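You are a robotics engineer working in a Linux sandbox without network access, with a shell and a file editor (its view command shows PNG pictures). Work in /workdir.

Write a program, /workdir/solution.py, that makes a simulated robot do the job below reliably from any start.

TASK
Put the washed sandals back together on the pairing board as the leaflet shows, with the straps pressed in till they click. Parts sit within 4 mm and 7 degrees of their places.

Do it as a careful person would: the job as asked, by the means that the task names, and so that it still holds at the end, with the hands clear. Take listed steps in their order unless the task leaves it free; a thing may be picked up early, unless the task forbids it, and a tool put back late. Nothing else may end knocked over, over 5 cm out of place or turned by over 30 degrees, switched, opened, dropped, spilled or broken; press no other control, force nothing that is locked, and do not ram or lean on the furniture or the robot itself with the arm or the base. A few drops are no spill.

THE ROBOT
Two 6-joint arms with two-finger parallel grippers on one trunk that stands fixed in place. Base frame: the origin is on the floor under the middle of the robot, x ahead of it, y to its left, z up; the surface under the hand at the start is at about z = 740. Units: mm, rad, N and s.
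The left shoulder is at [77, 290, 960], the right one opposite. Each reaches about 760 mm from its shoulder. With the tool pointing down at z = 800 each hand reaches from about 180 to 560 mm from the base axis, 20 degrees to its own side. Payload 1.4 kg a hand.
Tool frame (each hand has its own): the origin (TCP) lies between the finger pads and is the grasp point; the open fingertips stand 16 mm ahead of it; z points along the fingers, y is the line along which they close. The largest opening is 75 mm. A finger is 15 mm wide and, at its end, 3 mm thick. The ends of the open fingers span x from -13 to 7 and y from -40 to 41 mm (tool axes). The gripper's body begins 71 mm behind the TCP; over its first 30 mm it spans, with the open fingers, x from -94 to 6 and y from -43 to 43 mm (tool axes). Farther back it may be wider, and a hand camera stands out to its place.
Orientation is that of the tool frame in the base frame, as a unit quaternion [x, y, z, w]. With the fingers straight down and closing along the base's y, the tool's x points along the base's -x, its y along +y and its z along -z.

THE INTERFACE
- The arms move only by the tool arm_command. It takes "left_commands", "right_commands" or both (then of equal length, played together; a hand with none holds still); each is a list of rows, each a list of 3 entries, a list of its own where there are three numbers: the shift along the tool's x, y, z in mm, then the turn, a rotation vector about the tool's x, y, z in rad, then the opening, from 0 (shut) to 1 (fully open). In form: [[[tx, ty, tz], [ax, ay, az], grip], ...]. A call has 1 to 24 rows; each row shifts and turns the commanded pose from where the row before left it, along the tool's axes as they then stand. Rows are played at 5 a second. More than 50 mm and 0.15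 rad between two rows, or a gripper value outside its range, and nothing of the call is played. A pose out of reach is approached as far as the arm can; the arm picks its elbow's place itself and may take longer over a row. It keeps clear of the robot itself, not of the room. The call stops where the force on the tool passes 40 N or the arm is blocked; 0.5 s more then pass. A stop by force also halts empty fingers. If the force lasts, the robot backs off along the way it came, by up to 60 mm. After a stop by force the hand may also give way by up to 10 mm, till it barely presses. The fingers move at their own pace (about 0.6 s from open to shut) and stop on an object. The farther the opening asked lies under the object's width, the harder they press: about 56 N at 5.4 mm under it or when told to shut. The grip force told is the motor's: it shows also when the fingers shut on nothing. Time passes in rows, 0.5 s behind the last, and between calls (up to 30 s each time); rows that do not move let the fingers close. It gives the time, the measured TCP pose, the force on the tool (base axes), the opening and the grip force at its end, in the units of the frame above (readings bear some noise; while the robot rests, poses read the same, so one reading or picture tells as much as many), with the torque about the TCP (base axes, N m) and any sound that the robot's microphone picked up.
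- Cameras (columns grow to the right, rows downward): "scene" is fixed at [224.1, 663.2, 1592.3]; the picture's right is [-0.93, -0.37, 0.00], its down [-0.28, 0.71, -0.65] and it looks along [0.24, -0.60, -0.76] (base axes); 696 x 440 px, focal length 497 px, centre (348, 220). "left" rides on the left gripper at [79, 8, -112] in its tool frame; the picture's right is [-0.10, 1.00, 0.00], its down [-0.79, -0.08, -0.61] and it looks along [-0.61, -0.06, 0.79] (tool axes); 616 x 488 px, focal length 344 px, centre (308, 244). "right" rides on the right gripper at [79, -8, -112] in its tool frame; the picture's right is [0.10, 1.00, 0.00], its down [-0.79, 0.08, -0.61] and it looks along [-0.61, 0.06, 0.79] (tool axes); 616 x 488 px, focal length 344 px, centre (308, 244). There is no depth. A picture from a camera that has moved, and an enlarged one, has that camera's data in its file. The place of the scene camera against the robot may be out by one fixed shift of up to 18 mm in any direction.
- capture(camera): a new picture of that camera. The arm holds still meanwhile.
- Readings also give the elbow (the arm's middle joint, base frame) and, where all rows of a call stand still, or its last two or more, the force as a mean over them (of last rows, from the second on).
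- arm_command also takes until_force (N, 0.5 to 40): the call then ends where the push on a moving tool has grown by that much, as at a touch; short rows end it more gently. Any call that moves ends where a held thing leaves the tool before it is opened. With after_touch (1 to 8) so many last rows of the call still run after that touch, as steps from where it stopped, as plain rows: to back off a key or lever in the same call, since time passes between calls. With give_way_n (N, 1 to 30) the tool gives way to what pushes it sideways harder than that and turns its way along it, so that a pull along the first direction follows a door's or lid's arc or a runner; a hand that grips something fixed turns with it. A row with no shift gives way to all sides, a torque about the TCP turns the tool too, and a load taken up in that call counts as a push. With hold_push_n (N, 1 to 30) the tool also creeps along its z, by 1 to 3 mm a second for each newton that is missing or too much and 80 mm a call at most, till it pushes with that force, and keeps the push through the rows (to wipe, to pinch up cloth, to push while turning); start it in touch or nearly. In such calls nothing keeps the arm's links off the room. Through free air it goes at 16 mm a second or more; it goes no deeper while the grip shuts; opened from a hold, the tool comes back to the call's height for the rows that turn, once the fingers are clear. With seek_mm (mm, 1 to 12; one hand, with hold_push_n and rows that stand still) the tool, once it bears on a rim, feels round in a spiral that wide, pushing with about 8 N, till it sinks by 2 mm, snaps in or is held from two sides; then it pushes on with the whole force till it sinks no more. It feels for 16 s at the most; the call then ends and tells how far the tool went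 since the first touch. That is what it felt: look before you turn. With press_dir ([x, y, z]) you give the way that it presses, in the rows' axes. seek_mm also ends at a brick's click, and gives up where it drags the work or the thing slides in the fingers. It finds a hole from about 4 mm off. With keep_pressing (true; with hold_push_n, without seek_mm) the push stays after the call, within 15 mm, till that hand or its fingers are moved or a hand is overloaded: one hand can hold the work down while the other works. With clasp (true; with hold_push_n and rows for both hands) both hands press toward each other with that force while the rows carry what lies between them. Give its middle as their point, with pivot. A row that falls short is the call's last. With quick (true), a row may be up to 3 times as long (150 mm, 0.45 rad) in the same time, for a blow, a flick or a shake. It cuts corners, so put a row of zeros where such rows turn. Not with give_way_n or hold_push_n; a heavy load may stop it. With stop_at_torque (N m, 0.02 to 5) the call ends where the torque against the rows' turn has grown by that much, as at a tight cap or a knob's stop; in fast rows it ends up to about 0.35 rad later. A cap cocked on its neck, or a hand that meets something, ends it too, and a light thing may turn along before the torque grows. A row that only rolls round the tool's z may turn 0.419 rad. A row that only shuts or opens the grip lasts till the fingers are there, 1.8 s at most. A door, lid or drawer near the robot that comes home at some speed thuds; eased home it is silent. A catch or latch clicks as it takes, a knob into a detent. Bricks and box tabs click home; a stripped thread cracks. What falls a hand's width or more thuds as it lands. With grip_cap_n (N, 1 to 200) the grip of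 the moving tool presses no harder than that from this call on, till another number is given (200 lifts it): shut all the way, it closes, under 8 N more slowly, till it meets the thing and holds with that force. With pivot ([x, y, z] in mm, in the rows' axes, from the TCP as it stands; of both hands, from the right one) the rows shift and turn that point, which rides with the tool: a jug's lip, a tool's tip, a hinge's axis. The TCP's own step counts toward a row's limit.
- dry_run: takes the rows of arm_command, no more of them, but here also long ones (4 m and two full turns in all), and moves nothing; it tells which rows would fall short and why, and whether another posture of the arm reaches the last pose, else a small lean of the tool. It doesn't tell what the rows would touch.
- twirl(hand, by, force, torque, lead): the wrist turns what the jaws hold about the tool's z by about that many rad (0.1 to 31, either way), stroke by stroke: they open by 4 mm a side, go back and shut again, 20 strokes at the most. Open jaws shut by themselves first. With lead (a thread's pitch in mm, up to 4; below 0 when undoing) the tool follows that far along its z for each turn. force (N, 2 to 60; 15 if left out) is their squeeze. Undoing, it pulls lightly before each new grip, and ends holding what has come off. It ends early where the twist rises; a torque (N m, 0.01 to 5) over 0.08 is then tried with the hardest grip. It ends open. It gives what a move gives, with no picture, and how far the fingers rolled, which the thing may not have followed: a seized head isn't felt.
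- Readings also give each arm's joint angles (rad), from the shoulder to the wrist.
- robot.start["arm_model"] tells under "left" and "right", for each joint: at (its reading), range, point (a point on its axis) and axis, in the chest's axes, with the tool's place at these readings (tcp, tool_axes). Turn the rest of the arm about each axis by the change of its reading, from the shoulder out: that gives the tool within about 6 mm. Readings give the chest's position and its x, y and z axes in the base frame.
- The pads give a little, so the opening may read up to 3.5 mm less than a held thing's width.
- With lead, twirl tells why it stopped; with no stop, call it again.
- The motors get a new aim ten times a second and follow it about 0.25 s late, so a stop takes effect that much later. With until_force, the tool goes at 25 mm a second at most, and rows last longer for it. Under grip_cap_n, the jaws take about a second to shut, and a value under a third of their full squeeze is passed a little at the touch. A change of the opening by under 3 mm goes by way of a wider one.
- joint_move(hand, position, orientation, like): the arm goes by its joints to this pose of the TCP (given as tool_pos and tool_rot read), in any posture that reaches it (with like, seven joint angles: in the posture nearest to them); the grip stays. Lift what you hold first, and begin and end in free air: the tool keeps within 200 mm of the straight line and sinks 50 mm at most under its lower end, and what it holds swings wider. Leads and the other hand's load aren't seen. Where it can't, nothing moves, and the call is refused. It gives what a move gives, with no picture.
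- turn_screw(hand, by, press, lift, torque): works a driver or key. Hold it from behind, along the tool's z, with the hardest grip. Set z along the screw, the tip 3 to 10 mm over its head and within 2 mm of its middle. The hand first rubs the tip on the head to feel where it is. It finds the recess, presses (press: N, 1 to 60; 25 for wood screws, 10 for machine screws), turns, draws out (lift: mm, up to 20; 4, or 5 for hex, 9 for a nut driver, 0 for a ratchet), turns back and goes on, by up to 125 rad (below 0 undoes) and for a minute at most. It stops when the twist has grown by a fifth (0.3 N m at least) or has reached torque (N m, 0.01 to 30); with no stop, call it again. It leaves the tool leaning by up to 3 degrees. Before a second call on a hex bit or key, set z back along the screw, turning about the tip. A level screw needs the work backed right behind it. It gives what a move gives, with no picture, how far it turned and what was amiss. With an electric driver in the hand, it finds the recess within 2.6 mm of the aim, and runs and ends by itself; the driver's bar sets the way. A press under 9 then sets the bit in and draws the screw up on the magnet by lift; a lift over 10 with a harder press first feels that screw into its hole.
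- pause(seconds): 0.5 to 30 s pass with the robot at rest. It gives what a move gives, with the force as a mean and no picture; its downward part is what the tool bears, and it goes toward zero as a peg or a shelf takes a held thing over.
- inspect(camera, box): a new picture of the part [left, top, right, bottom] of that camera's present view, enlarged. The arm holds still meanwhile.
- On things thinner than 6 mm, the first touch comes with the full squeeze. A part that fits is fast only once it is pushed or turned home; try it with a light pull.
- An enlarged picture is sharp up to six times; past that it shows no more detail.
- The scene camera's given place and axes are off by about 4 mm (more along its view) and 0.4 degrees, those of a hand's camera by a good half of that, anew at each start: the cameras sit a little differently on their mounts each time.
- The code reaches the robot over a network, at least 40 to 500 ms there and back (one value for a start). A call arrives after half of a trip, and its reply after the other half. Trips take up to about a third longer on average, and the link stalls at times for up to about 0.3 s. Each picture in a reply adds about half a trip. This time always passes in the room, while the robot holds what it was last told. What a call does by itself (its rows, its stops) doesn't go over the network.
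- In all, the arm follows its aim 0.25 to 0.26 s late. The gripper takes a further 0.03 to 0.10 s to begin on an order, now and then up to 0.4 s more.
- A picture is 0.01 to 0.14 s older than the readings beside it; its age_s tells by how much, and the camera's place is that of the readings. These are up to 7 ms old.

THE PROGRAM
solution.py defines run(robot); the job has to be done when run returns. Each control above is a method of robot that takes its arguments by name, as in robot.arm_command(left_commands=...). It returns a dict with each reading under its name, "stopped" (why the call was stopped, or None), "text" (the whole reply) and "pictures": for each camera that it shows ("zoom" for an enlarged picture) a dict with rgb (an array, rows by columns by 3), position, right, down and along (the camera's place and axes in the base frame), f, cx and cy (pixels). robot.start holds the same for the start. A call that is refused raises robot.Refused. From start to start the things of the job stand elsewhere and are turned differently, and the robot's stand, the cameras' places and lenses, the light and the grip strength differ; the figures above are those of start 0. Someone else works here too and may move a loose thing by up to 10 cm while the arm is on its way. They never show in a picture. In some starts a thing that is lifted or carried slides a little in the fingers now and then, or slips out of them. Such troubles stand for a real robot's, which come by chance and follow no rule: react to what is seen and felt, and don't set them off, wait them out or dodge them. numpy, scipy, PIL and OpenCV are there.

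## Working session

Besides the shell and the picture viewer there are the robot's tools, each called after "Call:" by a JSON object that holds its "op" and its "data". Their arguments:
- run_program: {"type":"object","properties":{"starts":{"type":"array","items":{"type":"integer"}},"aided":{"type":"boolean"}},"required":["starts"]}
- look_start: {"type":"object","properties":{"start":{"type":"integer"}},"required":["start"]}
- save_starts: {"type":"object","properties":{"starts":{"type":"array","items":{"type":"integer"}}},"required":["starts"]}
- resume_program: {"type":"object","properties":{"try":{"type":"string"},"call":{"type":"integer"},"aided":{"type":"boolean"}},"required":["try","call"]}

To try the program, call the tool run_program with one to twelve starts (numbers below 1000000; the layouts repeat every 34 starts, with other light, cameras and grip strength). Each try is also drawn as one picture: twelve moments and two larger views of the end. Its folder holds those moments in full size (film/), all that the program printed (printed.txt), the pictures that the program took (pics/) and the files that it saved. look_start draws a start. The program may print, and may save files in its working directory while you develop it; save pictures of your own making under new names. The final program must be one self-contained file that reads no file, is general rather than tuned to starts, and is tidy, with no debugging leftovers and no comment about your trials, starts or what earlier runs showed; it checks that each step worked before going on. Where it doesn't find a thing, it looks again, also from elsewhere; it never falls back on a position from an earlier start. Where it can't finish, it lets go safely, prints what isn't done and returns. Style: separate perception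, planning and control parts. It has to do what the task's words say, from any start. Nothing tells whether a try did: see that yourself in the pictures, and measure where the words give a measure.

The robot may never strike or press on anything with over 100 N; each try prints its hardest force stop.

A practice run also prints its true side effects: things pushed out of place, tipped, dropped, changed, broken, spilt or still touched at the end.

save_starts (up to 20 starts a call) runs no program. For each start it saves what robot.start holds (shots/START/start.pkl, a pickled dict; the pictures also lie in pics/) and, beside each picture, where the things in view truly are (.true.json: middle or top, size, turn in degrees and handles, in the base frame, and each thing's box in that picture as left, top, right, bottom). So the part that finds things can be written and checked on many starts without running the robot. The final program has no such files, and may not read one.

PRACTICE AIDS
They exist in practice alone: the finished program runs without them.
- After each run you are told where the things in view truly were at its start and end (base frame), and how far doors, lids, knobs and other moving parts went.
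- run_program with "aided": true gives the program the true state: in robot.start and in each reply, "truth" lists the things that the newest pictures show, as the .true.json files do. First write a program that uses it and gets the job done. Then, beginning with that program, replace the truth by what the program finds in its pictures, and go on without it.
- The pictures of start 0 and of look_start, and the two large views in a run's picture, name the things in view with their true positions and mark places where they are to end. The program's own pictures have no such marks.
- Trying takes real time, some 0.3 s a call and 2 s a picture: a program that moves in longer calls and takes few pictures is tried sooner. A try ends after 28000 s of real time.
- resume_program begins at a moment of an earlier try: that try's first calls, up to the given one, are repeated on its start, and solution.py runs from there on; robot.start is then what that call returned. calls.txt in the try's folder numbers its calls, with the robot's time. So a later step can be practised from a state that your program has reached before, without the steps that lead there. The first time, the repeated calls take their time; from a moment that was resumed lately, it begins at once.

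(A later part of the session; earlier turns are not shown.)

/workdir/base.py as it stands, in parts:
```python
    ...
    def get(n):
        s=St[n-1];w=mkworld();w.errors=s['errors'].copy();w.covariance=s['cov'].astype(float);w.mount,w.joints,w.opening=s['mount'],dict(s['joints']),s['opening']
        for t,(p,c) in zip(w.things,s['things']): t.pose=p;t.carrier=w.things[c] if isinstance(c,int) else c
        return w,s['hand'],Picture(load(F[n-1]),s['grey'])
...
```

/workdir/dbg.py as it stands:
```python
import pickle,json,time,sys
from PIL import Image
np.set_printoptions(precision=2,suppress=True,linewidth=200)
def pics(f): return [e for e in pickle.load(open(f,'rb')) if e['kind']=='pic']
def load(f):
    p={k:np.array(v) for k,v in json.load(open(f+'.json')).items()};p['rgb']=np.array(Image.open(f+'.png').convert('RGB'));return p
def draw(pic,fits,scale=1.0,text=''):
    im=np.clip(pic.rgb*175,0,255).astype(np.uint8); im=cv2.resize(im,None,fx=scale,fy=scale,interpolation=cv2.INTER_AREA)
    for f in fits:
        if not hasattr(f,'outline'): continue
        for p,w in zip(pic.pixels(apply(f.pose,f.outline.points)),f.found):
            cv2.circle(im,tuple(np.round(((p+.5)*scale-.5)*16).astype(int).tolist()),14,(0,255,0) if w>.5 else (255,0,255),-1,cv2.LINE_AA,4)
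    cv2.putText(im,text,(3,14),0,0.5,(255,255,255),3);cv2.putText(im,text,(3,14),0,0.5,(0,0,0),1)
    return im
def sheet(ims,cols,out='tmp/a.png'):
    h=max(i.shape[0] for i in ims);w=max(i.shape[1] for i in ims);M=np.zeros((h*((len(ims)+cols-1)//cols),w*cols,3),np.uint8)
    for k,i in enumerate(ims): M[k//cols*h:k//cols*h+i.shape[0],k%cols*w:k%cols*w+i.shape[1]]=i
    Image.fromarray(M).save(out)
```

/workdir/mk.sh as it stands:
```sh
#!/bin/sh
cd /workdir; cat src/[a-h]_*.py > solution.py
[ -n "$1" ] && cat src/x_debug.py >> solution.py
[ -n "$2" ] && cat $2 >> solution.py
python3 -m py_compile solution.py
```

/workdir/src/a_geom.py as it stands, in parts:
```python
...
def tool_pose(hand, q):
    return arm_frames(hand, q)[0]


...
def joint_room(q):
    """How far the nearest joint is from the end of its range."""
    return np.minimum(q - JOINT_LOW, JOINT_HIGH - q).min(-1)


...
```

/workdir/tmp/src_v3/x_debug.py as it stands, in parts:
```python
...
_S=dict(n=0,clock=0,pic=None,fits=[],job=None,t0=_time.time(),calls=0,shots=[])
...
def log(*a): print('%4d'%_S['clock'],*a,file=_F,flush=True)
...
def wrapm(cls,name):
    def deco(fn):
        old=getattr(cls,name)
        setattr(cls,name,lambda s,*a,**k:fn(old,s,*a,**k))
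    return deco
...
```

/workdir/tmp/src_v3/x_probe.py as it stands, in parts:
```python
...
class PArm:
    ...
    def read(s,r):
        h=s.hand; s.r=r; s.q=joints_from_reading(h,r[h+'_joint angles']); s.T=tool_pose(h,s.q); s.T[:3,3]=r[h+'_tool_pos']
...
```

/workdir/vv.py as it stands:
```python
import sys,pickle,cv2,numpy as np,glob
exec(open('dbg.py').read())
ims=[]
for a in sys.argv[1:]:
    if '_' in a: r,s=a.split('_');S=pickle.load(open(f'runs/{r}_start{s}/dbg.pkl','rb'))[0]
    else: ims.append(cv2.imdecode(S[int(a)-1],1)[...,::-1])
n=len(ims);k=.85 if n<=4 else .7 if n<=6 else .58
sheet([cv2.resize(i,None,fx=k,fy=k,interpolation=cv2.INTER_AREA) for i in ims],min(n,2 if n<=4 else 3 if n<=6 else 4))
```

```bash
cd /workdir && cat src/e_*.py; cat base.py; ls runs/025_start62
```

```text
# ======================================================================================
# Perception: finding things whose place is not known, by their colour and outline.
# ======================================================================================

def sketch(picture, bodies):
    """A rough drawing of bodies, the later over the earlier: each pixel's hue and which body it shows."""
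    canvas = np.zeros((*picture.size[::-1], 2), np.uint8)
    for index, (shape, T) in enumerate(bodies):
        faces = apply(T, shape.faces)
        front = np.flatnonzero((np.sum(shape.normals @ T[:3, :3].T * faces[:, 0], 1) < 0) & (faces[..., 2].min(1) > 10))
        front = front[np.argsort(-norm(faces[front].mean(1)))]
        for corners, paint in zip(np.round(picture.pixels(faces[front]) * 8).astype(np.int32), shape.paints[front]):
            cv2.fillConvexPoly(canvas, corners, (int(HUE[paint]), index + 1), shift=3)
    return canvas[..., 0], canvas[..., 1].astype(int) - 1


def grown(mask, by):
    return cv2.dilate(mask.astype(np.uint8), np.ones((2 * by + 1, 2 * by + 1), np.uint8)) > 0


class Search:
    """Looks through one picture for things that have gone from their place, and for those that are missing."""

    def __init__(self, world, hand, picture):
        self.world, self.hand, self.picture = world, hand, picture

    def in_sight(self, thing):
        """The share of a thing that the picture should show."""
        known = self.world.known()
        hues, which = sketch(self.picture, self.world.bodies(self.hand))
        own = [index for index, other in enumerate(known) if thing in (other, other.carrier)]
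        return self.area(np.isin(which, own).sum(), self.world.pose_of(thing)[:3, 3]) / thing.kind.area

    def check_known(self, things, loose):
        """Learn from the things in sight. A loose one that isn't where it should be is missing from now on."""
        for thing in things:
            share = 0.0 if thing.pose is None else self.in_sight(thing)
            if share > 0.35 and not self.world.observe(self.hand, self.picture, thing) and share > 0.6 and thing in loose:
                self.world.forget(thing)

    def find_load(self, thing, slide):
        """See how a held thing sits in the fingers: about as before, unless it fits clearly better slid or swung."""
        world, held = self.world, thing.pose
        world.loosen(thing, slide * HELD)
        fit = world.fit(self.hand, self.picture, thing)
        best = (fit.share * (fit.count >= 16), fit, held, world.covariance.copy())
        for swing in (0.0, 0.2, -0.2, 0.45, -0.45, 0.75, -0.75):
            if best[0] > (0.9 if swing == 0 else 0.66):
                break
            swung = pose(BETWEEN_PADS, (0, swing, 0)) @ shifted(held, -BETWEEN_PADS)
            world.put(thing, world.pose_of(self.hand) @ swung, 6 * HELD, self.hand)
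            fit = world.fit(self.hand, self.picture, thing)
            score = fit.share * (fit.count >= 16) - (0.07 if swing == 0 else 0.15)
            if score > best[0] and fit.share > (0.72 if best[0] > 0.3 else 0.6):
                best = (score, fit, swung, world.covariance.copy())
        score, fit, thing.pose, world.covariance = best
        if score < 0.3:
            thing.pose = held
            return False
        world.learn(fit)
        return True

    def find_missing(self):
        board = self.world.things[0]
        if board.pose is None:
            self.find_one([board])
        if board.pose is not None:
            self.note_drawings(board)
            for hue in (BLUE, YELLOW, RED, CORK):
                while self.find_one([thing for thing in self.world.things if thing.pose is None and thing.kind.hue == hue]):
                    pass

    def note_drawings(self, board):
        """Note where the plane of the leaflets shows brown drawings."""
        y, height = np.meshgrid(ALONG_LEAFLETS, DRAWING_HEIGHTS)
        points = np.stack([LEAFLET_FOOT + height / LEAFLET_SLOPE, y, height], -1) + (*board.pose[:2, 3], TABLE_Z)
        pixels = self.picture.pixels(apply(inv(self.world.camera(self.hand)), points))
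        shown = self.unhidden(pixels.reshape(-1, 2), self.world.bodies(self.hand)).reshape(y.shape)
        self.world.drawings_seen += np.sum(shown * likeness(CORK, self.picture.colours(pixels)), 0)
        self.world.leaflet_looks += shown.sum(0)

    def unhidden(self, pixels, bodies):
        return self.picture.holds(pixels) & (cast(self.picture.rays(pixels), bodies)[3] < 0)

    def area(self, count, point):
        """The size in square mm of so many pixels at this point."""
        seen = apply(inv(self.world.camera(self.hand)), point)
        return count * seen[2] ** 3 / norm(seen) / self.picture.f ** 2

    def point_at(self, pixel, height):
        camera = self.world.camera(self.hand)
        ray = camera[:3, :3] @ self.picture.rays(pixel)
        return camera[:3, 3] + ray * (height - camera[2, 3]) / min(ray[2], -0.01)

    def on_the_bench(self, point):
        board = self.world.things[0]
        if board.pose is None:
            return 300 < point[0] < 720 and abs(point[1]) < 330
        x, y = point[:2] - board.pose[:2, 3]
        beside_leaflet = abs(y - self.world.leaflet_y()) > LEAFLET_HALF_WIDTH - 30
        return TABLE_EDGE - 40 < x < LEAFLET_FOOT + (200 if beside_leaflet else 40) and abs(y) < NEIGHBOURS + 80

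    def find_one(self, things):
        if not things:
            return False
        kind = things[0].kind
        hues, which = sketch(self.picture, self.world.bodies(self.hand))
        hidden = grown((which >= len(self.world.known())) | (hues == kind.hue), 4)
        clues = np.where(hidden, 0, 2 * likeness(kind.hue, self.picture.rgb) - 1).astype(np.float32)
        coloured = cv2.morphologyEx((clues > 0).astype(np.uint8), cv2.MORPH_OPEN, np.ones((4, 4) if kind.flat else (2, 2)))
        _, _, stats, middles = cv2.connectedComponentsWithStats(coloured)
        patches = [(count, self.point_at(middle, TABLE_Z + kind.height / 2)) for count, middle in zip(stats[1:, 4], middles[1:])]
        patches = [(self.area(count, point), point) for count, point in patches if self.on_the_bench(point)]
        for area, point in sorted(patches, key=lambda patch: -patch[0])[:4]:
            if area > 0.2 * kind.area and self.identify(things, point, clues):
                return True
        return False

    def slide(self, kind, T, clues):
        """Slide a guess to where its outline covers the most of its colour: that area, and the pose there."""
        drawn = sketch(self.picture, [(kind.shape, inv(self.world.camera(self.hand)) @ T)])[0] == kind.hue
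        left, top, width, height = cv2.boundingRect(drawn.astype(np.uint8))
        if width * height == 0:
            return 0.0, T
        reach = int(0.45 * max(width, height)) + 4
        window = np.pad(clues, reach)[top:top + height + 2 * reach, left:left + width + 2 * reach]
        scores = cv2.matchTemplate(window, drawn[top:top + height, left:left + width].astype(np.float32), cv2.TM_CCORR)
        _, best, _, place = cv2.minMaxLoc(scores)
        middle = apply(T, kind.middle)
        pixel = self.picture.pixels(apply(inv(self.world.camera(self.hand)), middle))
        return self.area(best, middle), shifted(T, self.point_at(pixel + place - reach, middle[2]) - middle)

    def identify(self, things, point, clues):
        """Try each of the things in every turn about this point, and keep the one whose edges the picture shows.

        A part that is partly hidden cannot be told from its mirror image; only its place is noted, for a better look.
        """
        if not things[0].kind.flat:
            width = 1 + 2 * round(2.0 / self.area(1, point) ** 0.5)
            clues = cv2.dilate(clues, np.ones((width, width)))
        guesses = []
        for thing in {thing.kind: thing for thing in things[::-1]}.values():
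            for rest in thing.kind.rests:
                T = shifted(rest, (*(point - apply(rest, thing.kind.middle))[:2], TABLE_Z))
                guesses.append((*self.slide(thing.kind, T, clues), thing))
        guesses.sort(key=lambda guess: -guess[0])
        upright, lying = ([guess for guess in guesses if (tilt_of(guess[1]) > 0.8) == fallen] for fallen in (False, True))
        trials = []
        for area, T, thing in upright[:3] + lying[:3] if lying else upright[:5]:
            if area > 0.25 * thing.kind.area:
                T = self.slide(thing.kind, T, clues)[1]
                for T, spread in self.ways_to_lie(thing, T):
                    fit = self.try_out(thing, T, spread)
                    thing.pose = None
                    if fit.count >= 14 and self.could_lie(thing.kind, self.world.camera(self.hand) @ fit.pose):
                        trials.append((fit.share * area ** 0.5 - 1.5 * (spread[2] > 0), fit, thing, T, spread))
        if not trials:
            return False
        _, fit, thing, T, spread = max(trials, key=lambda trial: trial[0])
        if fit.share < 0.72:
            return False
        fit = self.try_out(thing, T, spread)
        if thing.kind is not BOARD and self.uncovered(thing.kind, fit.pose) < (0.8 if thing.kind.flat else 0.6):
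            self.world.forget(thing)
            return False
        self.world.learn(fit)
        return True

    def uncovered(self, kind, T):
        """The share of a part, at this pose from the camera, that is in the picture and not behind a hand."""
        pixels = self.picture.pixels(apply(T, kind.underside))
        return self.unhidden(pixels, self.world.bodies(self.hand, self.world.things)).mean()

    def ways_to_lie(self, thing, T):
        """Flat on the table; tilted, if another thing is that near; or nearer to the camera, on top of others."""
        yield T, 8 * RESTING
        if self.clearances(thing.kind, T, 14.0)[0] < -3:
            yield T, np.array([10, 10, 12, 0.15, 0.15, 0.1])
        middle = apply(T, thing.kind.middle)
        ray = self.world.camera(self.hand)[:3, 3] - middle
        for rise in (10, 20, 30, 40):
            settled = self.settled(thing.kind, shifted(T, ray * rise / max(ray[2], 50)))
            if abs(apply(settled, thing.kind.middle)[2] - middle[2] - rise) < 7:
                yield settled, np.array([8, 8, 6, 0.12, 0.12, 0.1])

    def settled(self, kind, T):
        """The pose in which a level part comes to rest on what is under it."""
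        points, middle = apply(T, kind.underside), apply(T, kind.middle)
        plane = np.column_stack([np.ones(len(points)), (points - middle)[:, :2]])
        rise, *slope = linprog([1, 0, 0], -plane, points[:, 2] - self.world.heights(points),
                               bounds=[(None, None), (-0.7, 0.7), (-0.7, 0.7)]).x
        return pose(middle + rise * UP, np.arctan([slope[1], -slope[0], 0])) @ shifted(T, -middle)

    def clearances(self, kind, T, doubt):
        """The least and the most room that there may be under a part whose place is this much in doubt."""
        points = apply(T, kind.underside)
        around = points + level(oblong(0, 0, doubt, doubt), 0)[:, None]
        gaps = points[:, 2] - self.world.heights(around.reshape(-1, 3)).reshape(4, -1)
        return gaps.min(), gaps.max(0).min()

    def could_lie(self, kind, T):
        """False for a pose in the air, in another thing or in the leaflet, whose pictures look like parts."""
        if kind is BOARD:
            return True
        x, y, _ = apply(T, kind.middle) - self.world.things[0].pose[:3, 3]
        least, most = self.clearances(kind, T, 16.0)
        return least < 14 and most > -14 and (x < LEAFLET_FOOT or abs(y - self.world.leaflet_y()) > LEAFLET_HALF_WIDTH)

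    def try_out(self, thing, T, spread):
        self.world.put(thing, T, spread)
        return self.world.fit(self.hand, self.picture, thing)


import glob
for f in sorted(glob.glob('src/[a-g]_*.py'))+['dbg.py']: exec(compile(open(f).read(),f,'exec'))
def mkworld(): return World([('board',BOARD),('SL',SOLES['left']),('SR',SOLES['right']),('BL',BEDS['left']),('BR',BEDS['right']),('Y',STRAPS[YELLOW]),('Y',STRAPS[YELLOW]),('R',STRAPS[RED]),('R',STRAPS[RED])])
import os
def replay(run):
    St=pickle.load(open(run+'/dbg.pkl','rb'))[1];F=sorted(f[:-4] for f in glob.glob(run+'/pics/*.png') if not os.path.basename(f).startswith('000'))
    def get(n):
        s=St[n-1];w=mkworld();w.errors=s['errors'].copy();w.covariance=s['cov'].astype(float);w.mount,w.joints,w.opening=s['mount'],dict(s['joints']),s['opening']
        for t,(p,c) in zip(w.things,s['things']): t.pose=p;t.carrier=w.things[c] if isinstance(c,int) else c
        return w,s['hand'],Picture(load(F[n-1]),s['grey'])
    if len(F)!=len(St): print('pics',len(F),'states',len(St))
    return get
IDX=dict(zip('board SL SR BL BR Y1 Y2 R1 R2'.split(),range(9)))
calls.txt
dbg.pkl
film
film.png
log.txt
pics
printed.txt
solution.py
```

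```bash
cd /workdir && grep "drag" runs/025_start62/log.txt | cut -c1-140; grep "drag" runs/025_start65/log.txt | cut -c1-140; cat > tmp/j.py <<'E'
import pickle,sys,numpy as np
exec(open('base.py').read())
np.set_printoptions(precision=1,suppress=True,linewidth=200)
S=pickle.load(open(sys.argv[1]+'/dbg.pkl','rb'))
for n in map(int,sys.argv[2:]):
    s=S[1][n-1];h=s['hand'];q=s['joints'][h];T=tool_pose(h,q)
    tr=S[2].get(n);tr=(tr['things'] if isinstance(tr,dict) else tr) or []
    print(n,h,q*1e3,T[:3,3],s['opening'][h],[(x['name'][:14],x.get('centre'),x.get('yaw'),x.get('tilt')) for x in tr if 'strap' in x['name'] or 'sole' in x['name']])
E
python3 tmp/j.py runs/025_start62 74 75 76 77; head -3 runs/025_start62/calls.txt | cut -c1-200
```

```text
 136     drag [ 5.  24.5  8.8 11.  13.2 11.8] sag [-0.4 -4.2 -2.5 -1.1 -1.4 -0.4]
 289     drag [ 5.1 24.5 16.  12.5 13.7  7.7] sag [ -1.6  -4.1 -10.4   1.6   0.7  -1.9]
 357     drag [ 4.6 25.5 14.6 10.9 13.5  7.6] sag [-2.7 -1.6 -9.4  2.2  0.5 -2.8]
 415     drag [10.9 20.5 14.1 14.3 15.7 16.2] sag [ -3.8 -24.1  19.9  -4.7  -6.   -4.3]
 474     drag [10.  23.5 25.2 21.2 16.3 15. ] sag [ -9.4 -33.   23.7  -6.   -6.8  -6.2]
 532     drag [ 5.3 26.7 14.6 12.1 14.2  7.6] sag [ -0.3  -1.5 -10.9   6.3  -0.7  -0.1]
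 588     drag [ 9.9 25.7 13.  16.5 14.8 13.9] sag [ -5.3 -32.9  32.7 -14.7  -9.6  -7.5]
 646     drag [ 6.2 28.3 16.9 12.9 13.5  7.3] sag [ 1.  -4.5 -6.5  0.8  0.1  1.8]
  77     drag [ 7.4 23.5 12.9 11.1  9.5  7.7] sag [ 1.4 -7.8 -0.3 -4.5 -0.4 -0.2]
 113     drag [ 5.9 20.5 15.  12.1 10.   8.8] sag [ 1.5 -0.6 -4.8 -2.9 -2.1  0.4]
 159     drag [ 6.5 25.4 18.  13.1  9.9  9. ] sag [ 1.2 -3.  -4.9  0.3 -2.8  1.2]
 202     drag [ 5.1 26.7 15.8 13.5  8.6  8.1] sag [ 0.7 -3.  -5.8  0.6 -2.7  2.3]
 231     drag [ 7.6 20.3 13.5 11.3  9.6  7.1] sag [  1.   -8.5   3.5 -13.2   0.2   3.2]
 331     drag [ 7.4 24.8 15.9 14.  11.2  8.9] sag [ 1.1 -3.6 -4.1 -2.4  1.3  0.8]
 384     drag [ 7.8 25.1 15.7 13.2 11.6 10.3] sag [ 0.9 -3.  -5.6  0.4  0.4  1.2]
 446     drag [ 8.4 25.4 15.3 14.3 11.4  7.2] sag [  8.4 -21.9  13.   -4.9   5.3   4.7]
 499     drag [ 7.  25.5 12.4 12.6 10.6  9.4] sag [ 2.5 -4.2 -3.9  0.4 -1.2  2.1]
 572     drag [ 9.4 26.5 14.4 14.6 11.6  7. ] sag [  5.9 -32.6  36.8 -19.3   8.3   7.3]
74 left [ -228.7  1158.4   743.4  1037.6  -195.8 -1782.1] [596.3  98.6 820.7] 27.2 [('left sandal so', [558.0, 107.0, 760.0], 0.0, 0), ('right sandal s', [558.0, -10.0, 760.0], 0.0, 0), ('yellow toe str', [598.0, 107.0, 793.0], 0.0, 1), ('red instep str', [567.0, 478.0, 772.0], 63.0, 0)]
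75 left [ -228.6  1185.2   710.2  1047.1  -195.7 -1782. ] [598.5  98.2 815.6] 27.2 [('left sandal so', [558.0, 107.0, 760.0], 0.0, 0), ('right sandal s', [558.0, -10.0, 760.0], 0.0, 0), ('yellow toe str', [600.0, 107.0, 788.0], 0.0, 1), ('red instep str', [567.0, 478.0, 772.0], 63.0, 0)]
76 left [ -214.4  1199.8   691.9  1052.7  -212.6 -1765.9] [600.9 103.1 814. ] 27.2 [('left sandal so', [560.0, 108.0, 765.0], 0.0, 1), ('right sandal s', [558.0, -10.0, 760.0], 0.0, 0), ('yellow toe str', [601.0, 108.0, 787.0], 0.0, 1), ('red instep str', [567.0, 478.0, 772.0], 63.0, 0)]
77 right [ 602.2  483.8 1838.5  651.  -628.   920. ] [ 408.2 -144.8  839.9] 75.0 [('left sandal so', [564.0, 108.0, 764.0], 0.0, 3), ('right sandal s', [558.0, -10.0, 760.0], 0.0, 0), ('yellow toe str', [604.0, 108.0, 788.0], -1.0, 3), ('red instep str', [567.0, 478.0, 772.0], 63.0, 0), ('yellow toe str', [403.0, -159.0, 764.0], -116.0, 0), ('red instep str', [416.0, -311.0, 772.0], 81.0, 0)]
1 0.9 s joint_move
2 1.9 s joint_move
3 7.1 s arm_command
```

```bash
cd /workdir && python3 vv.py 025_62 74 75 76 77
```

```text
(no output)
```

View /workdir/tmp/a.png

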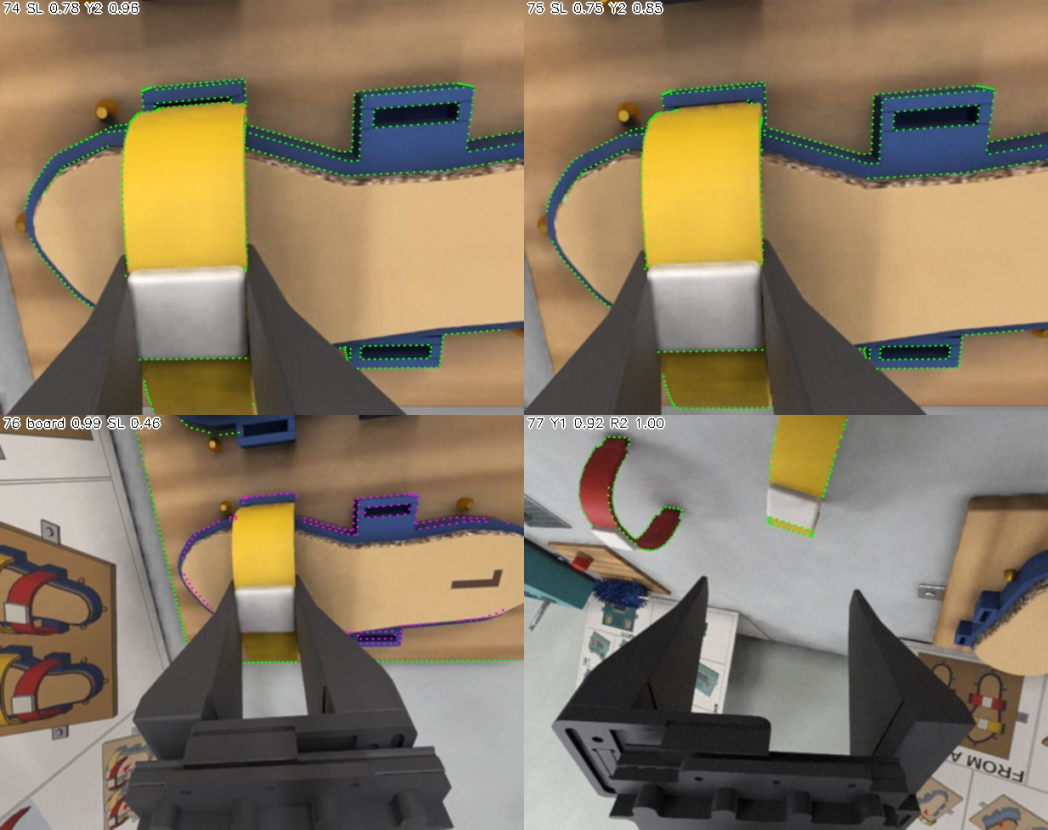

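```bash
cd /workdir && for d in runs/02[0-5]*; do python3 - $d <<'E'
import sys,re,numpy as np
L=open(sys.argv[1]+'/log.txt').read().split('\n');o=[];hand=None
for l in L:
    if ' PICK ' in l: hand=l.split()[3][0];nm=l.split()[2]
    if 'did not get there' in l: o.append('!!')
    if ' drag ' in l:
        s=[float(x) for x in re.findall(r'-?\d+\.\d*',l.split('sag')[1])]
        o.append('%s%s:%d/%d'%(hand,nm,s[1],s[2]))
print(sys.argv[1][5:],' '.join(o))
E
done; sed -n 60,178p src/a_*.py
```

```text
020_start5 lSL:-3/-3 rSR:-5/0 rBL:-1/-3 rBL:-7/-3 lBR:0/-4 lY2:-2/0 rY1:-6/-7 lR1:-3/-3 lR1:0/-3 rR2:-5/-6 rR2:-10/-5
020_start7 lSL:-4/-2 rSR:-4/-2 rBL:-6/-4 rBR:-4/-2 rBR:-3/-3 lY2:-6/-1 rY1:-1/-2 lR1:-7/0 rR2:0/-1 rR2:-1/-1
021_start1 lSL:-4/-1 rSR:-4/-1 rBL:-3/-2 lBR:0/-3
021_start14 lSL:-4/-3 rSR:-4/-2 rBL:-2/-6 lBR:-6/0 lY1:-6/1 rY2:-1/-4 lR1:-4/0 rR2:-3/0
021_start29 lSL:-4/-5 rSR:-6/2 lBL:-2/-6 lBR:-2/-5 lY2:-1/-9 rY1:-12/8 lR1:0/-12 rR2:-14/6
021_start8 rSL:-5/-1 rSR:-6/-1 rBL:-7/1 rBR:-8/3 rBR:-17/14 rY2:-18/16 rY1:-16/15 rR2:-15/18
022_start35 lSL:-1/-4 rSR:1/-9 rBL:-2/-4 lBR:0/-10 rY2:0/-7 rY1:0/-6 lR2:4/-13 lR2:-2/-4 rR1:-2/-6
022_start36 !! lSL:-5/0 lSL:-4/-2 rSR:13/-11 rBL:15/-5 lBR:-4/0 lY2:-3/0 lY1:-5/3 lR1:-7/4 rR2:17/-5
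022_start42 !! rSL:-2/-5 rSL:-8/1 rSR:-5/-3 !! rBL:-1/-5 rBR:-4/-3 rY2:-2/-3 rY1:-3/-2 rR2:-6/3
022_start43 lSL:-3/0 rSR:-2/-1 rBL:3/-12 lBR:-3/-3 lY1:-2/2 lY2:-9/4 lR1:-13/11 rR2:-1/-6
022_start49 lSL:-10/6 rSR:-5/-4 rBL:-3/-7 lBR:-9/4 lY2:-10/5 rY1:-5/-6 lR2:-5/-6 rR1:-6/-3
022_start56 lSL:0/-10 rSR:-6/-1 rBL:-3/-6 !! rBR:-4/0 rY2:-8/1 rY1:-11/8 rR1:-8/8 rR2:-7/4
022_start66 lSL:-6/-1 rSR:-2/-6 rBL:-5/-1 lBR:-4/-5 lY2:-5/-3 rY1:-5/0 rR1:0/-8
022_start67 lSL:0/-4 rSR:-7/0 rBL:-11/8 lBR:2/-6 lBR:-1/-8 lY2:-1/-6 rY1:-9/8 lR1:-4/-1 rR2:-7/8
023_start100 lSL:-3/-5 rSR:-1/-6 rBL:-1/-6 lBR:-2/-9 lY2:-2/-7 rY1:-5/4 lR2:-3/-7 rR1:-4/1
023_start101 !! lSL:-1/-1 lSL:-1/-6 rSR:-13/3 rBL:-16/9 lBR:-2/3 lBR:-3/1 rBR:-14/7 rBR:-17/8 lY1:-1/-1 rY2:-19/14 lR1:0/-3 !!
023_start70 lSL:-2/-5 rSR:0/-9 rBL:-2/-6 lBR:-2/-4 lBR:1/-16 lY2:0/-9 lY1:3/-12 lR1:4/-13 rR2:0/-8
023_start72 lSL:-1/-7 rSR:-5/0 rBL:-7/-2 rBR:-6/3 rY1:-5/3 rY2:-2/1 rR2:-4/1 rR1:-4/-1
023_start76 rSL:-5/1 rSR:-4/-4 rBL:-4/-2 rBR:2/-3 rY2:1/-2 rY2:1/-15 rY1:0/-3 !! rR1:-3/-2 !! rR2:-5/0 rR2:-4/-1
023_start83 lSL:-4/-3 rSR:-2/-5 rBL:-3/-5 lBR:0/-11 lY2:-1/-10 rY1:-5/0 lR2:-3/-4 rR1:-6/4
023_start85 lSL:-1/-8 rSR:-4/-7 rBL:-1/-9 rBR:-1/-10 lY2:-2/-6 rY1:0/-10 lR1:-3/-3 rR2:-3/-4
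023_start90 lSL:-3/-4 rSR:-1/-6 rSR:-5/-3 rBL:-6/-2 rBR:-6/0 rY1:-7/2 rY2:-8/5 rR1:-8/6 rR2:-7/4
024_start37 lSL:-7/4 rSR:-1/-6 rBL:-1/-10 lBR:-5/1 rY2:-2/-9 rY1:0/-12 lR2:-8/4 rR1:0/-11
024_start44 lSL:-1/-5 rSR:0/-8 lBL:0/-5 lBR:0/-12 lY2:2/-12 rY1:0/-5 lR1:1/-10 rR2:1/-11
024_start45 lSL:-9/-1 rSR:-5/0 rBL:-6/-1 lBR:-9/0 lY2:-12/7 lY1:-11/6 lR2:-8/3 rR1:-8/7
024_start50 lSL:-3/-4 rSR:-6/0 rBL:-4/-3 lBR:-1/-8 rY2:-5/3 rY1:-8/7 lR2:-2/-3 rR1:-10/11 rR1:-13/9
024_start52 lSL:-2/-4 rSR:-2/-2 rBL:-2/-5 lBR:-4/-6 rY1:1/-10 rY2:2/-10 lR1:-3/-5 rR2:0/-9
024_start53 lSL:-7/3 rSR:-3/-4 rBL:-9/0 rBR:-7/-1 rY2:-3/-1 rY1:-7/0 rR1:-6/-2 rR2:-4/-3
024_start54 lSL:-5/-1 rSR:-5/-1 lBL:-5/0 lBR:-7/1 lY2:-2/-1 lY1:-8/9 lR1:-7/6 rR2:-7/3 rR2:-10/2
024_start55 lSL:-4/-1 rSR:0/-7 rSR:-2/-8 rBL:-6/0 lBR:-4/2 lY1:-4/-2 rY2:-8/5 lR2:-6/0 !! !! !! !! !! !! rR1:-21/20
025_start39 lSL:-6/1 rSR:-4/0 !! lBL:-17/8 lBR:-20/11 lY2:-23/18 rY1:-2/-2 lR1:-23/13 rR2:-7/2
025_start41 lSL:-4/-5 rSR:-3/-4 rBL:-3/-5 rBR:-2/-5 lY2:-8/2 rY1:-3/0 lR1:-9/0 rR2:0/-8
025_start58 lSL:-5/-4 rSR:-3/-6 rBL:1/-11 lBR:-5/-1 lY1:-6/0 rY2:4/-12 lR1:-8/6 rR2:7/-17
025_start61 lSL:-1/-2 rSR:-2/-9 rBL:-1/-9 lBR:-1/-4 lY1:-1/-3 rY2:2/-13 lR1:-1/1 rR2:0/-7
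025_start62 lSL:-4/-2 !! !! rSR:-4/-10 rBL:-1/-9 lBR:-24/19 lY2:-33/23 rY1:-1/-10 lR1:-32/32 rR2:-4/-6
025_start64 lSL:-4/2 rSR:-4/0 lBL:-4/3 lBR:-5/3 lY2:-6/5 lY1:-5/3 lR1:-6/3 rR2:-2/3
025_start65 lSL:-7/0 !! rSR:0/-4 rSR:-3/-4 rBL:-3/-5 !! lBR:-8/3 lBR:-3/-4 lY2:-3/-5 rY1:-21/13 lR2:-4/-3 rR1:-32/36
025_start89 lSL:-5/-1 rSR:-4/-2 rBL:-4/-4 lBR:-4/-4 lY1:-8/2 rY2:-4/-1 lR2:-7/0 rR1:-5/0
def yaw_of(T):
    return np.arctan2(T[1, 0] - T[0, 1], T[0, 0] + T[1, 1])


def tilt_of(T):
    return np.arccos(np.clip(T[2, 2], -1, 1))


def norm(v):
    return np.linalg.norm(v, axis=-1)


def unit(v):
    return v / np.maximum(norm(v), 1e-9)[..., None]


def wrap(angle):
    return (angle + np.pi) % (2 * np.pi) - np.pi


# ======================================================================================
# The arm. Joints: heading, shoulder, elbow, wrist pitch, wrist swing, roll.
# ======================================================================================

ARM_BASE = {hand: np.array([60.0, 300.0 * SIDE[hand], 960.0]) for hand in HANDS}
SHOULDER_OUT, UPPER_ARM, FOREARM, FOREARM_BEND, WRIST_LINK = 20.0, 264.0, 252.24, 0.2402, 74.0
TCP_FROM_WRIST = np.array([44.0, 0.0, 166.3])
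# The first joint is kept to the part of its range in which the arm stays clear of the trunk.
JOINT_LOW = np.array([-1.2, -1.53, 0.25, -1.535, -1.53, -2.059])
JOINT_HIGH = np.array([1.2, 2.05, 3.05, 1.535, 1.53, 2.059])


def joints_from_reading(hand, angles):
    s = SIDE[hand]
    return np.array([-s * angles[0], angles[1], angles[3], angles[4], s * (angles[5] - np.pi / 2), -s * angles[6]])


def arm_frames(hand, q):
    """The tool's pose, and a point on each joint's axis with that axis."""
    out = np.array([np.cos(q[0]), np.sin(q[0]), 0.0])
    across = np.array([-out[1], out[0], 0.0])

    def link(angle):
        return np.sin(angle) * out + np.cos(angle) * UP

    pitch = q[1] + q[2] + q[3]
    shoulder = ARM_BASE[hand] + SHOULDER_OUT * out
    elbow = shoulder + UPPER_ARM * link(q[1])
    forearm_end = elbow + FOREARM * link(q[1] + q[2] - FOREARM_BEND)
    wrist = forearm_end + WRIST_LINK * link(pitch)
    back = link(pitch + np.pi / 2)
    z = np.cos(q[4]) * link(pitch) + np.sin(q[4]) * across
    side = np.cos(q[4]) * across - np.sin(q[4]) * link(pitch)
    T = np.eye(4)
    T[:3, 0] = np.cos(q[5]) * back + np.sin(q[5]) * side
    T[:3, 1] = np.cos(q[5]) * side - np.sin(q[5]) * back
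    T[:3, 2] = z
    T[:3, 3] = wrist + T[:3, :3] @ TCP_FROM_WRIST
    points = np.array([ARM_BASE[hand], shoulder, elbow, forearm_end, wrist, wrist])
    return T, points, np.array([UP, across, across, across, -back, z])


def tool_pose(hand, q):
    return arm_frames(hand, q)[0]


def jacobian(hand, q, point=None):
    """How a point that rides with the tool shifts (mm) and turns (rad) with each joint."""
    T, points, axes = arm_frames(hand, q)
    point = T[:3, 3] if point is None else point
    return np.vstack([np.cross(axes, point - points).T, axes.T])


def solve_joints(hand, T):
    """Joint angles for one tool pose or a stack of them, and the reach left over in mm."""
    R = T[..., :3, :3]
    x, z = R[..., 0], R[..., 2]
    wrist = T[..., :3, 3] - R @ TCP_FROM_WRIST - ARM_BASE[hand]
    heading = np.arctan2(wrist[..., 1], wrist[..., 0])
    c, s = np.cos(heading), np.sin(heading)
    swing = np.arcsin(np.clip(c * z[..., 1] - s * z[..., 0], -1, 1))
    pitch = np.arctan2(c * z[..., 0] + s * z[..., 1], z[..., 2]) % (2 * np.pi)
    sp, cp = np.sin(pitch), np.cos(pitch)
    out = np.hypot(wrist[..., 0], wrist[..., 1]) - SHOULDER_OUT - WRIST_LINK * sp
    up = wrist[..., 2] - WRIST_LINK * cp
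    span = np.hypot(out, up)
    bend = np.arccos(np.clip((span ** 2 - UPPER_ARM ** 2 - FOREARM ** 2) / (2 * UPPER_ARM * FOREARM), -1, 1))
    shoulder = np.arctan2(out, up) - np.arctan2(FOREARM * np.sin(bend), UPPER_ARM + FOREARM * np.cos(bend))
    elbow = bend + FOREARM_BEND
    x_out, x_across = c * x[..., 0] + s * x[..., 1], c * x[..., 1] - s * x[..., 0]
    roll = np.arctan2(np.cos(swing) * x_across - np.sin(swing) * (sp * x_out + cp * x[..., 2]),
                      cp * x_out - sp * x[..., 2])
    q = np.stack([heading, shoulder, elbow, pitch - shoulder - elbow, swing, roll], -1)
    return q, UPPER_ARM + FOREARM - span


def joint_room(q):
    """How far the nearest joint is from the end of its range."""
    return np.minimum(q - JOINT_LOW, JOINT_HIGH - q).min(-1)


def hand_down(place, yaw=0.0, lean=0.0):
    """A tool pose with the fingers down, heading along yaw and leaning ahead by lean."""
    return pose(place, (0, 0, yaw)) @ pose(turn=(0, np.pi - lean, 0))


def drawn_up(T, rise):
    """A tool pose lifted in the plane of its fingers, so that they keep their distance from what is between them."""
    way = unit(UP - T[2, 1] * T[:3, 1])
    return shifted(T, rise * way / max(way[2], 0.8))


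def camera_mount(hand):
    """The hand camera's nominal pose in the tool frame; its axes are right, down and along."""
    s = SIDE[hand]
    axes = np.array([[-0.0976 * s, 0.9952, 0.0], [-0.787, -0.0771 * s, -0.6121], [-0.6092, -0.0597 * s, 0.7908]])
    return pose((79.5, 7.85 * s, -111.7), Rotation.from_matrix(axes.T).as_rotvec())
```

```bash
cd /workdir && grep -h -A1 -B1 "did not get there" runs/025_start{39,62,65}/log.txt runs/022_start36/log.txt | grep -E "TOLD|MISHAP" | cut -c1-330; cat >> src/x_debug.py <<'E'
_G=open('moves.txt','w')
@wrapm(Arm,'play')
def _(old,s,aims):
    aims=np.array(aims);who=[f.name for f in _tb.extract_stack() if f.name not in ('_','<lambda>')][-3:]
    try: old(s,aims)
    finally:
        T=tool_pose(s.hand,s.joints);A=tool_pose(s.hand,s.aim)
        print('%5.1f'%_S['clock'],s.hand[0],'>'.join(who)[-32:].rjust(32),np.round((s.aim-s.joints)*1e3).astype(int),'xyz',T[:3,3],'d',(A-T)[:3,3],'F',np.round(s.reply[s.hand+'_contact_force']).astype(int),'elb %.2f'%aims[:,2].min(),'room %.2f'%joint_room(aims).min(),'sag',np.round(s.sag*1e3).astype(int),file=_G,flush=True)
E
./mk.sh dbg
```

```text
 153 TOLD right stopped in row 9 (right hand): the held thing left the tool; the commanded pose is now the measured one ['stopped in row 9 (right hand): the held thing left the tool; the commanded pose is now the measured one']
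 154 MISHAP p29 the right arm did not get there: stopped in row 9 (right hand): the held thing left the tool; the commanded pose is now the measured one
 158 TOLD right stopped in row 10 (right hand): the held thing left the tool; the commanded pose is now the measured one ['stopped in row 10 (right hand): the held thing left the tool; the commanded pose is now the measured one']
 159 MISHAP p23 the right arm did not get there: stopped in row 10 (right hand): the held thing left the tool; the commanded pose is now the measured one
 192 TOLD right stopped in row 10 (right hand): the held thing left the tool; the commanded pose is now the measured one ['stopped in row 10 (right hand): the held thing left the tool; the commanded pose is now the measured one']
 193 MISHAP p26 the right arm did not get there: stopped in row 10 (right hand): the held thing left the tool; the commanded pose is now the measured one
 113 TOLD right stopped in row 17 (right hand): the held thing left the tool; the commanded pose is now the measured one ['stopped in row 17 (right hand): the held thing left the tool; the commanded pose is now the measured one']
 113 MISHAP p18 the right arm did not get there: stopped in row 17 (right hand): the held thing left the tool; the commanded pose is now the measured one
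 231 TOLD left stopped in row 16 (left hand): the held thing left the tool; the commanded pose is now the measured one ['stopped in row 16 (left hand): the held thing left the tool; the commanded pose is now the measured one']
 231 MISHAP p44 the left arm did not get there: stopped in row 16 (left hand): the held thing left the tool; the commanded pose is now the measured one
  76 TOLD left stopped in row 15 (left hand): the held thing left the tool; the commanded pose is now the measured one ['stopped in row 15 (left hand): the held thing left the tool; the commanded pose is now the measured one']
  77 MISHAP p10 the left arm did not get there: stopped in row 15 (left hand): the held thing left the tool; the commanded pose is now the measured one
```

Call:
{"op": "run_program", "data": {"starts": [62,65], "aided": true}}

```text
start 62: the program ran to its end; ended at 612 s after 287 calls; force stops 0; side effects: none; picture: runs/026_start62/film.png
truly, at the start (base frame, mm): left sandal sole middle [511.0, 249.0, 748.0], turned -167.0 degrees; left cork footbed middle [532.0, -435.0, 747.0], turned 16.0 degrees; right sandal sole middle [552.0, -212.0, 748.0], turned 98.0 degrees; right cork footbed middle [517.0, 366.0, 747.0], turned 0.0 degrees; yellow toe strap middle [399.0, 103.0, 764.0], turned 166.0 degrees; red instep strap middle [567.0, 478.0, 772.0], turned 63.0 degrees; yellow toe strap middle [403.0, -159.0, 764.0], turned -116.0 degrees; red instep strap middle [416.0, -311.0, 772.0], turned 81.0 degrees
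truly, at the end (base frame, mm): left sandal sole middle [559.0, 107.0, 760.0], turned 1.0 degrees; left cork footbed middle [558.0, 107.0, 769.0], turned 0.0 degrees; right sandal sole middle [560.0, -9.0, 760.0], turned 0.0 degrees; right cork footbed middle [560.0, -9.0, 769.0], turned 0.0 degrees; yellow toe strap middle [599.0, 108.0, 782.0], turned 1.0 degrees; red instep strap middle [540.0, 107.0, 790.0], turned 1.0 degrees; yellow toe strap middle [601.0, -9.0, 782.0], turned 1.0 degrees; red instep strap middle [542.0, -9.0, 790.0], turned 180.0 degrees; steel sieve middle [445.0, -585.0, 748.0], turned -90.0 degrees; red drain bung middle [542.0, -585.0, 760.0], turned -90.0 degrees; wooden draining board middle [590.0, -585.0, 748.0], turned -90.0 degrees; blue roller brush middle [623.0, -585.0, 771.0], turned -90.0 degrees
right footbed: the left arm did not get there: stopped in row 11 (left hand): the held thing left the tool; the commanded pose is now the measured one
Both sandals are together.

start 65: the program ran to its end; ended at 533 s after 277 calls; force stops 0; side effects: none; picture: runs/026_start65/film.png
truly, at the start (base frame, mm): left sandal sole middle [470.0, 177.0, 748.0], turned 1.0 degrees; left cork footbed middle [433.0, -439.0, 747.0], turned -147.0 degrees; right sandal sole middle [450.0, -235.0, 748.0], turned -28.0 degrees; right cork footbed middle [422.0, 368.0, 747.0], turned 46.0 degrees; yellow toe strap middle [335.0, 121.0, 764.0], turned -10.0 degrees; red instep strap middle [620.0, 289.0, 772.0], turned -168.0 degrees; yellow toe strap middle [445.0, 90.0, 765.0], turned 92.0 degrees; red instep strap middle [669.0, -389.0, 772.0], turned -117.0 degrees; steel sieve middle [395.0, -685.0,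 748.0], turned -90.0 degrees; red drain bung middle [492.0, -685.0, 760.0], turned -90.0 degrees; wooden draining board middle [540.0, -685.0, 748.0], turned -90.0 degrees; blue roller brush middle [573.0, -685.0, 771.0], turned -90.0 degrees
truly, at the end (base frame, mm): left sandal sole middle [508.0, 8.0, 760.0], turned 0.0 degrees; left cork footbed middle [508.0, 8.0, 769.0], turned 0.0 degrees; right sandal sole middle [509.0, -108.0, 760.0], turned 0.0 degrees; right cork footbed middle [508.0, -109.0, 769.0], turned 0.0 degrees; yellow toe strap middle [549.0, 8.0, 782.0], turned 0.0 degrees; red instep strap middle [490.0, 8.0, 790.0], turned 179.0 degrees; yellow toe strap middle [550.0, -108.0, 782.0], turned 180.0 degrees; red instep strap middle [491.0, -108.0, 790.0], turned -1.0 degrees; steel sieve middle [395.0, -685.0, 748.0], turned -90.0 degrees; red scrap tray middle [490.0, 600.0, 752.0], turned -90.0 degrees; red drain bung middle [492.0, -685.0, 760.0], turned -90.0 degrees; wooden draining board middle [540.0, -685.0, 748.0], turned -90.0 degrees; blue roller brush middle [573.0, -685.0, 771.0], turned -90.0 degrees
left sole: the left arm did not get there: stopped in row 10 (left hand): the held thing left the tool; the commanded pose is now the measured one
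right sole: the fingers do not get round it
Both sandals are together.
```

```bash
cd /workdir && for s in 62 65; do grep drag runs/026_start$s/log.txt | sed 's/.*sag//' | tr '\n' ' '; echo; done; grep -E "move>follow" runs/026_start62/moves.txt | grep ' l ' | awk '{print}' | sed 's/ \+/ /g; s/>move>follow//' | cut -c1-150 | head -90
```

```text
 [ 0.4 -1.8 -2.9 -1.3  0.2 -0.4]  [ 0.3 -3.4 -2.9 -1.6 -1.1  0.5]  [-1.2 -4.1 -2.  -7.2 -1.8 -0.1]  [ 1.4 -2.7 -4.5 -1.2  0.8 -0.6]  [ 1.5 -3.8 -4.7  1.9  0.8  0.8]  [  6.2 -20.1  10.7  -6.1  -0.9   9.2]  [ 1.4  1.1 -9.5  2.1 -0.6  1.3]  [  6.6 -30.6  17.   -6.2   2.9  11.5] 
 [ 1.3 -6.  -2.6 -1.8 -0.2  1.3]  [ -8.8   0.6  -7.1 -11.  -12.5  -1.3]  [-12.3   1.   -8.   -9.5 -15.8  -1.3]  [ 1.8 -2.6 -5.9 -0.1  1.6  0.2]  [ 1.9 -3.5 -2.9 -1.5 -0.7 -0.3]  [-12.5   3.8 -12.5  -6.  -16.2  -1.4]  [ 1.8 -3.5 -3.6 -2.3 -2.3 -1.6]  [-11.7  -1.  -13.8  -1.7 -13.8  -1.9] 
 10.5 l travel [ -5 14 -13 7 14 -12] xyz [332.5 71.4 993.1] d [ 1.5 -1. -1.4] F [-2 2 -3] elb 1.37 room 0.24 sag [0 0 0 0 0 0]
 19.4 l travel [ 11 -16 9 -6 -17 15] xyz [315.9 332.6 999.6] d [-1.2 0.3 1.6] F [ 3 -1 2] elb 1.41 room 0.24 sag [ 0 -2 2 -2 1 -1]
 24.6 l travel [ 4 17 -16 11 -10 11] xyz [469.2 362.8 995.2] d [ 0.8 0.8 -2.7] F [-4 -1 -1] elb 1.06 room 0.23 sag [ 1 -1 -1 -2 -1 1]
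 29.2 l travel [ -5 15 -2 -29 11 -10] xyz [552.3 305.6 974.6] d [ 7.4 -1.1 -4.9] F [-6 0 -2] elb 0.98 room 0.28 sag [ 0 -1 -1 -2 0 1]
 34.1 l park [ 14 -18 15 -10 8 1] xyz [272.5 450.8 960.3] d [-4.1 3. 0.5] F [2 1 1] elb 1.00 room 0.49 sag [ 1 -2 3 -5 0 1]
 58.9 l travel [ -7 33 -25 5 13 -8] xyz [564.6 257.7 822.5] d [ 1. -1.8 -9.7] F [-6 2 0] elb 0.92 room 0.51 sag [ 2 -1 3 -5 -1 1]
 67.5 l pick [ -4 -43 -3 4 7 8] xyz [556.4 257.1 800.8] d [ 6. -1. 21.3] F [ 1 0 -3] elb 0.96 room 0.58 sag [ 2 3 -1 0 0 1]
 75.3 l travel [ 4 17 6 -13 8 -13] xyz [383.2 316.4 795.1] d [-1.9 2.4 -6.4] F [-1 -2 1] elb 0.92 room 0.25 sag [ 2 -2 3 -2 0 1]
 84.5 l withdraw [ -2 -20 -17 8 -3 0] xyz [384.3 315.4 821.3] d [ 7.5 -0.3 10. ] F [ 0 1 -3] elb 2.05 room 0.26 sag [ 0 -4 0 -2 -1 0]
 95.3 l travel [ -5 -21 -7 5 -13 12] xyz [374.8 267.5 943.9] d [ 0.6 -3.5 7.9] F [-2 0 -2] elb 1.60 room 0.31 sag [ 0 -2 -1 -2 -1 0]
102.4 l travel [ 2 21 2 -3 -11 9] xyz [387.2 316.7 816.3] d [-2.8 -1.1 -7. ] F [0 0 2] elb 1.62 room 0.37 sag [ 1 -1 0 -3 -1 0]
111.9 l pick [ 1 -21 -21 10 9 -13] xyz [382.5 319.4 807.1] d [ 8.3 2. 10.8] F [ 0 -1 -3] elb 2.08 room 0.81 sag [-1 -1 -2 -1 -1 0]
119.3 l travel [ -2 23 11 -17 14 -11] xyz [506.4 103.3 814.4] d [ -1.8 2. -13.7] F [0 0 2] elb 0.99 room 0.52 sag [-1 0 -4 0 -1 0]
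136.0 l withdraw [ -5 -30 -13 11 0 -7] xyz [504.1 102.7 830. ] d [ 3.4 -4.5 17.2] F [ 0 0 -2] elb 1.20 room 0.70 sag [ 0 0 -3 -2 0 0]
143.0 l park [ 8 -19 16 12 -12 12] xyz [272.5 450.6 963.4] d [-6.1 -3.5 0.3] F [2 1 1] elb 1.23 room 0.47 sag [ 0 -2 -3 -1 0 0]
273.1 l travel [ 0 23 12 -21 -15 11] xyz [494.8 362.6 821.5] d [ -2.6 -2.6 -11.1] F [1 0 1] elb 1.64 room 0.51 sag [ 1 0 -1 -1 0 0]
283.3 l pick [ 1 -1 0 1 -1 0] xyz [494.2 364.2 808.9] d [-0.2 0.3 0.3] F [0 0 0] elb 1.93 room 1.02 sag [ 2 0 -1 -3 -1 0]
288.6 l withdraw [ 2 -21 -23 14 -1 0] xyz [492.6 363.9 862.2] d [ 5.9 1.9 14.5] F [ 0 0 -2] elb 1.85 room 1.02 sag [ 2 0 -1 -3 -1 0]
294.1 l travel [ -8 24 -21 13 12 -16] xyz [474. 360.7 938.2] d [ 1.3 -1.9 -4.2] F [-5 0 -2] elb 1.12 room 0.29 sag [ 2 1 -3 -2 -1 0]
300.0 l travel [ 6 -24 12 -15 -11 13] xyz [487.2 361.4 820. ] d [2.1 1.7 8. ] F [ 4 2 -2] elb 1.16 room 0.34 sag [ 1 1 -4 -2 -1 -1]
309.4 l pick [ 3 -28 -18 8 -9 10] xyz [484.6 364.1 809.5] d [ 8.8 2. 16.3] F [ 0 0 -3] elb 1.97 room 1.01 sag [ 1 0 -4 -1 0 -1]
317.1 l travel [ -2 22 10 -16 15 -13] xyz [527. -17.3 824.2] d [ -1.3 2.2 -14. ] F [-1 0 0] elb 0.97 room 0.57 sag [ 1 -1 -3 -2 0 -1]
351.0 l withdraw [ 0 -31 -21 16 -1 -2] xyz [527.7 -17. 842.1] d [ 4.2 -3.5 22.5] F [ 0 -1 -2] elb 1.04 room 0.56 sag [ 1 -1 -4 -3 1 -1]
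361.9 l travel [ -4 -30 15 7 -12 12] xyz [403.7 94.5 838.1] d [-3.4 -1.3 8.2] F [ 3 -2 0] elb 0.91 room 0.25 sag [ 1 -3 -4 -1 1 -1]
370.6 l pick [ -1 -32 -12 12 -12 -5] xyz [395.9 92.5 827.2] d [ 2. -4.5 14. ] F [ 0 1 -2] elb 1.25 room 0.29 sag [ 1 -3 -4 -3 1 -1]
383.9 l travel [ 7 27 1 -3 -1 -7] xyz [593.5 104.9 842.3] d [ -1.2 4.1 -14.4] F [ 1 -1 2] elb 0.85 room 0.19 sag [ 1 -4 -2 -2 1 -1]
410.9 l withdraw [ -2 -34 -17 16 2 -7] xyz [594. 103.2 863.3] d [ 3.3 -1.3 22.7] F [ 1 0 -2] elb 0.80 room 0.27 sag [ 1 -3 -5 1 1 1]
418.7 l park [ 3 -13 6 -9 13 10] xyz [264.6 447.3 963.9] d [-1.5 3.2 1.6] F [2 1 0] elb 0.84 room 0.31 sag [ 1 -4 -5 2 1 1]
485.1 l travel [ -5 32 -31 -7 -16 14] xyz [565.4 483.1 858.3] d [ 8. -1.8 -6.3] F [-6 -3 0] elb 0.98 room 0.47 sag [ 1 1 -5 -3 1 0]
494.0 l pick [ -3 -36 -17 10 -14 10] xyz [568.7 481.4 843.5] d [ 6.9 -1.2 23.8] F [-1 0 -1] elb 1.01 room 0.70 sag [ 0 3 -9 -2 0 1]
500.0 l travel [ 0 21 13 -14 -15 14] xyz [540. 103.1 854.6] d [ -2.3 -1.7 -12.8] F [0 0 2] elb 0.84 room 0.38 sag [ 0 0 -7 -1 0 1]
524.5 l withdraw [ 1 -16 -36 24 -1 2] xyz [543.5 106.7 885.8] d [ 3.7 -0.6 17.5] F [-2 0 -1] elb 0.87 room 0.41 sag [ 1 -2 -6 -2 -1 1]
534.1 l park [ 5 -15 10 -14 9 -14] xyz [269.3 450.5 962.4] d [-0.9 2.1 1. ] F [2 1 2] elb 0.95 room 0.44 sag [ 1 1 -9 2 -1 1]
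604.2 l travel [ -8 18 -11 -19 16 -11] xyz [479.2 36.5 897.7] d [ 4.4 -5.2 -4.1] F [-4 4 0] elb 1.20 room 0.49 sag [ 1 3 -9 1 -2 0]
611.4 l park [ 8 -16 16 6 -11 15] xyz [270.3 448.4 962.3] d [-4.9 -2.4 -0.3] F [3 1 2] elb 1.23 room 0.47 sag [ 0 1 -5 0 0 1]
```

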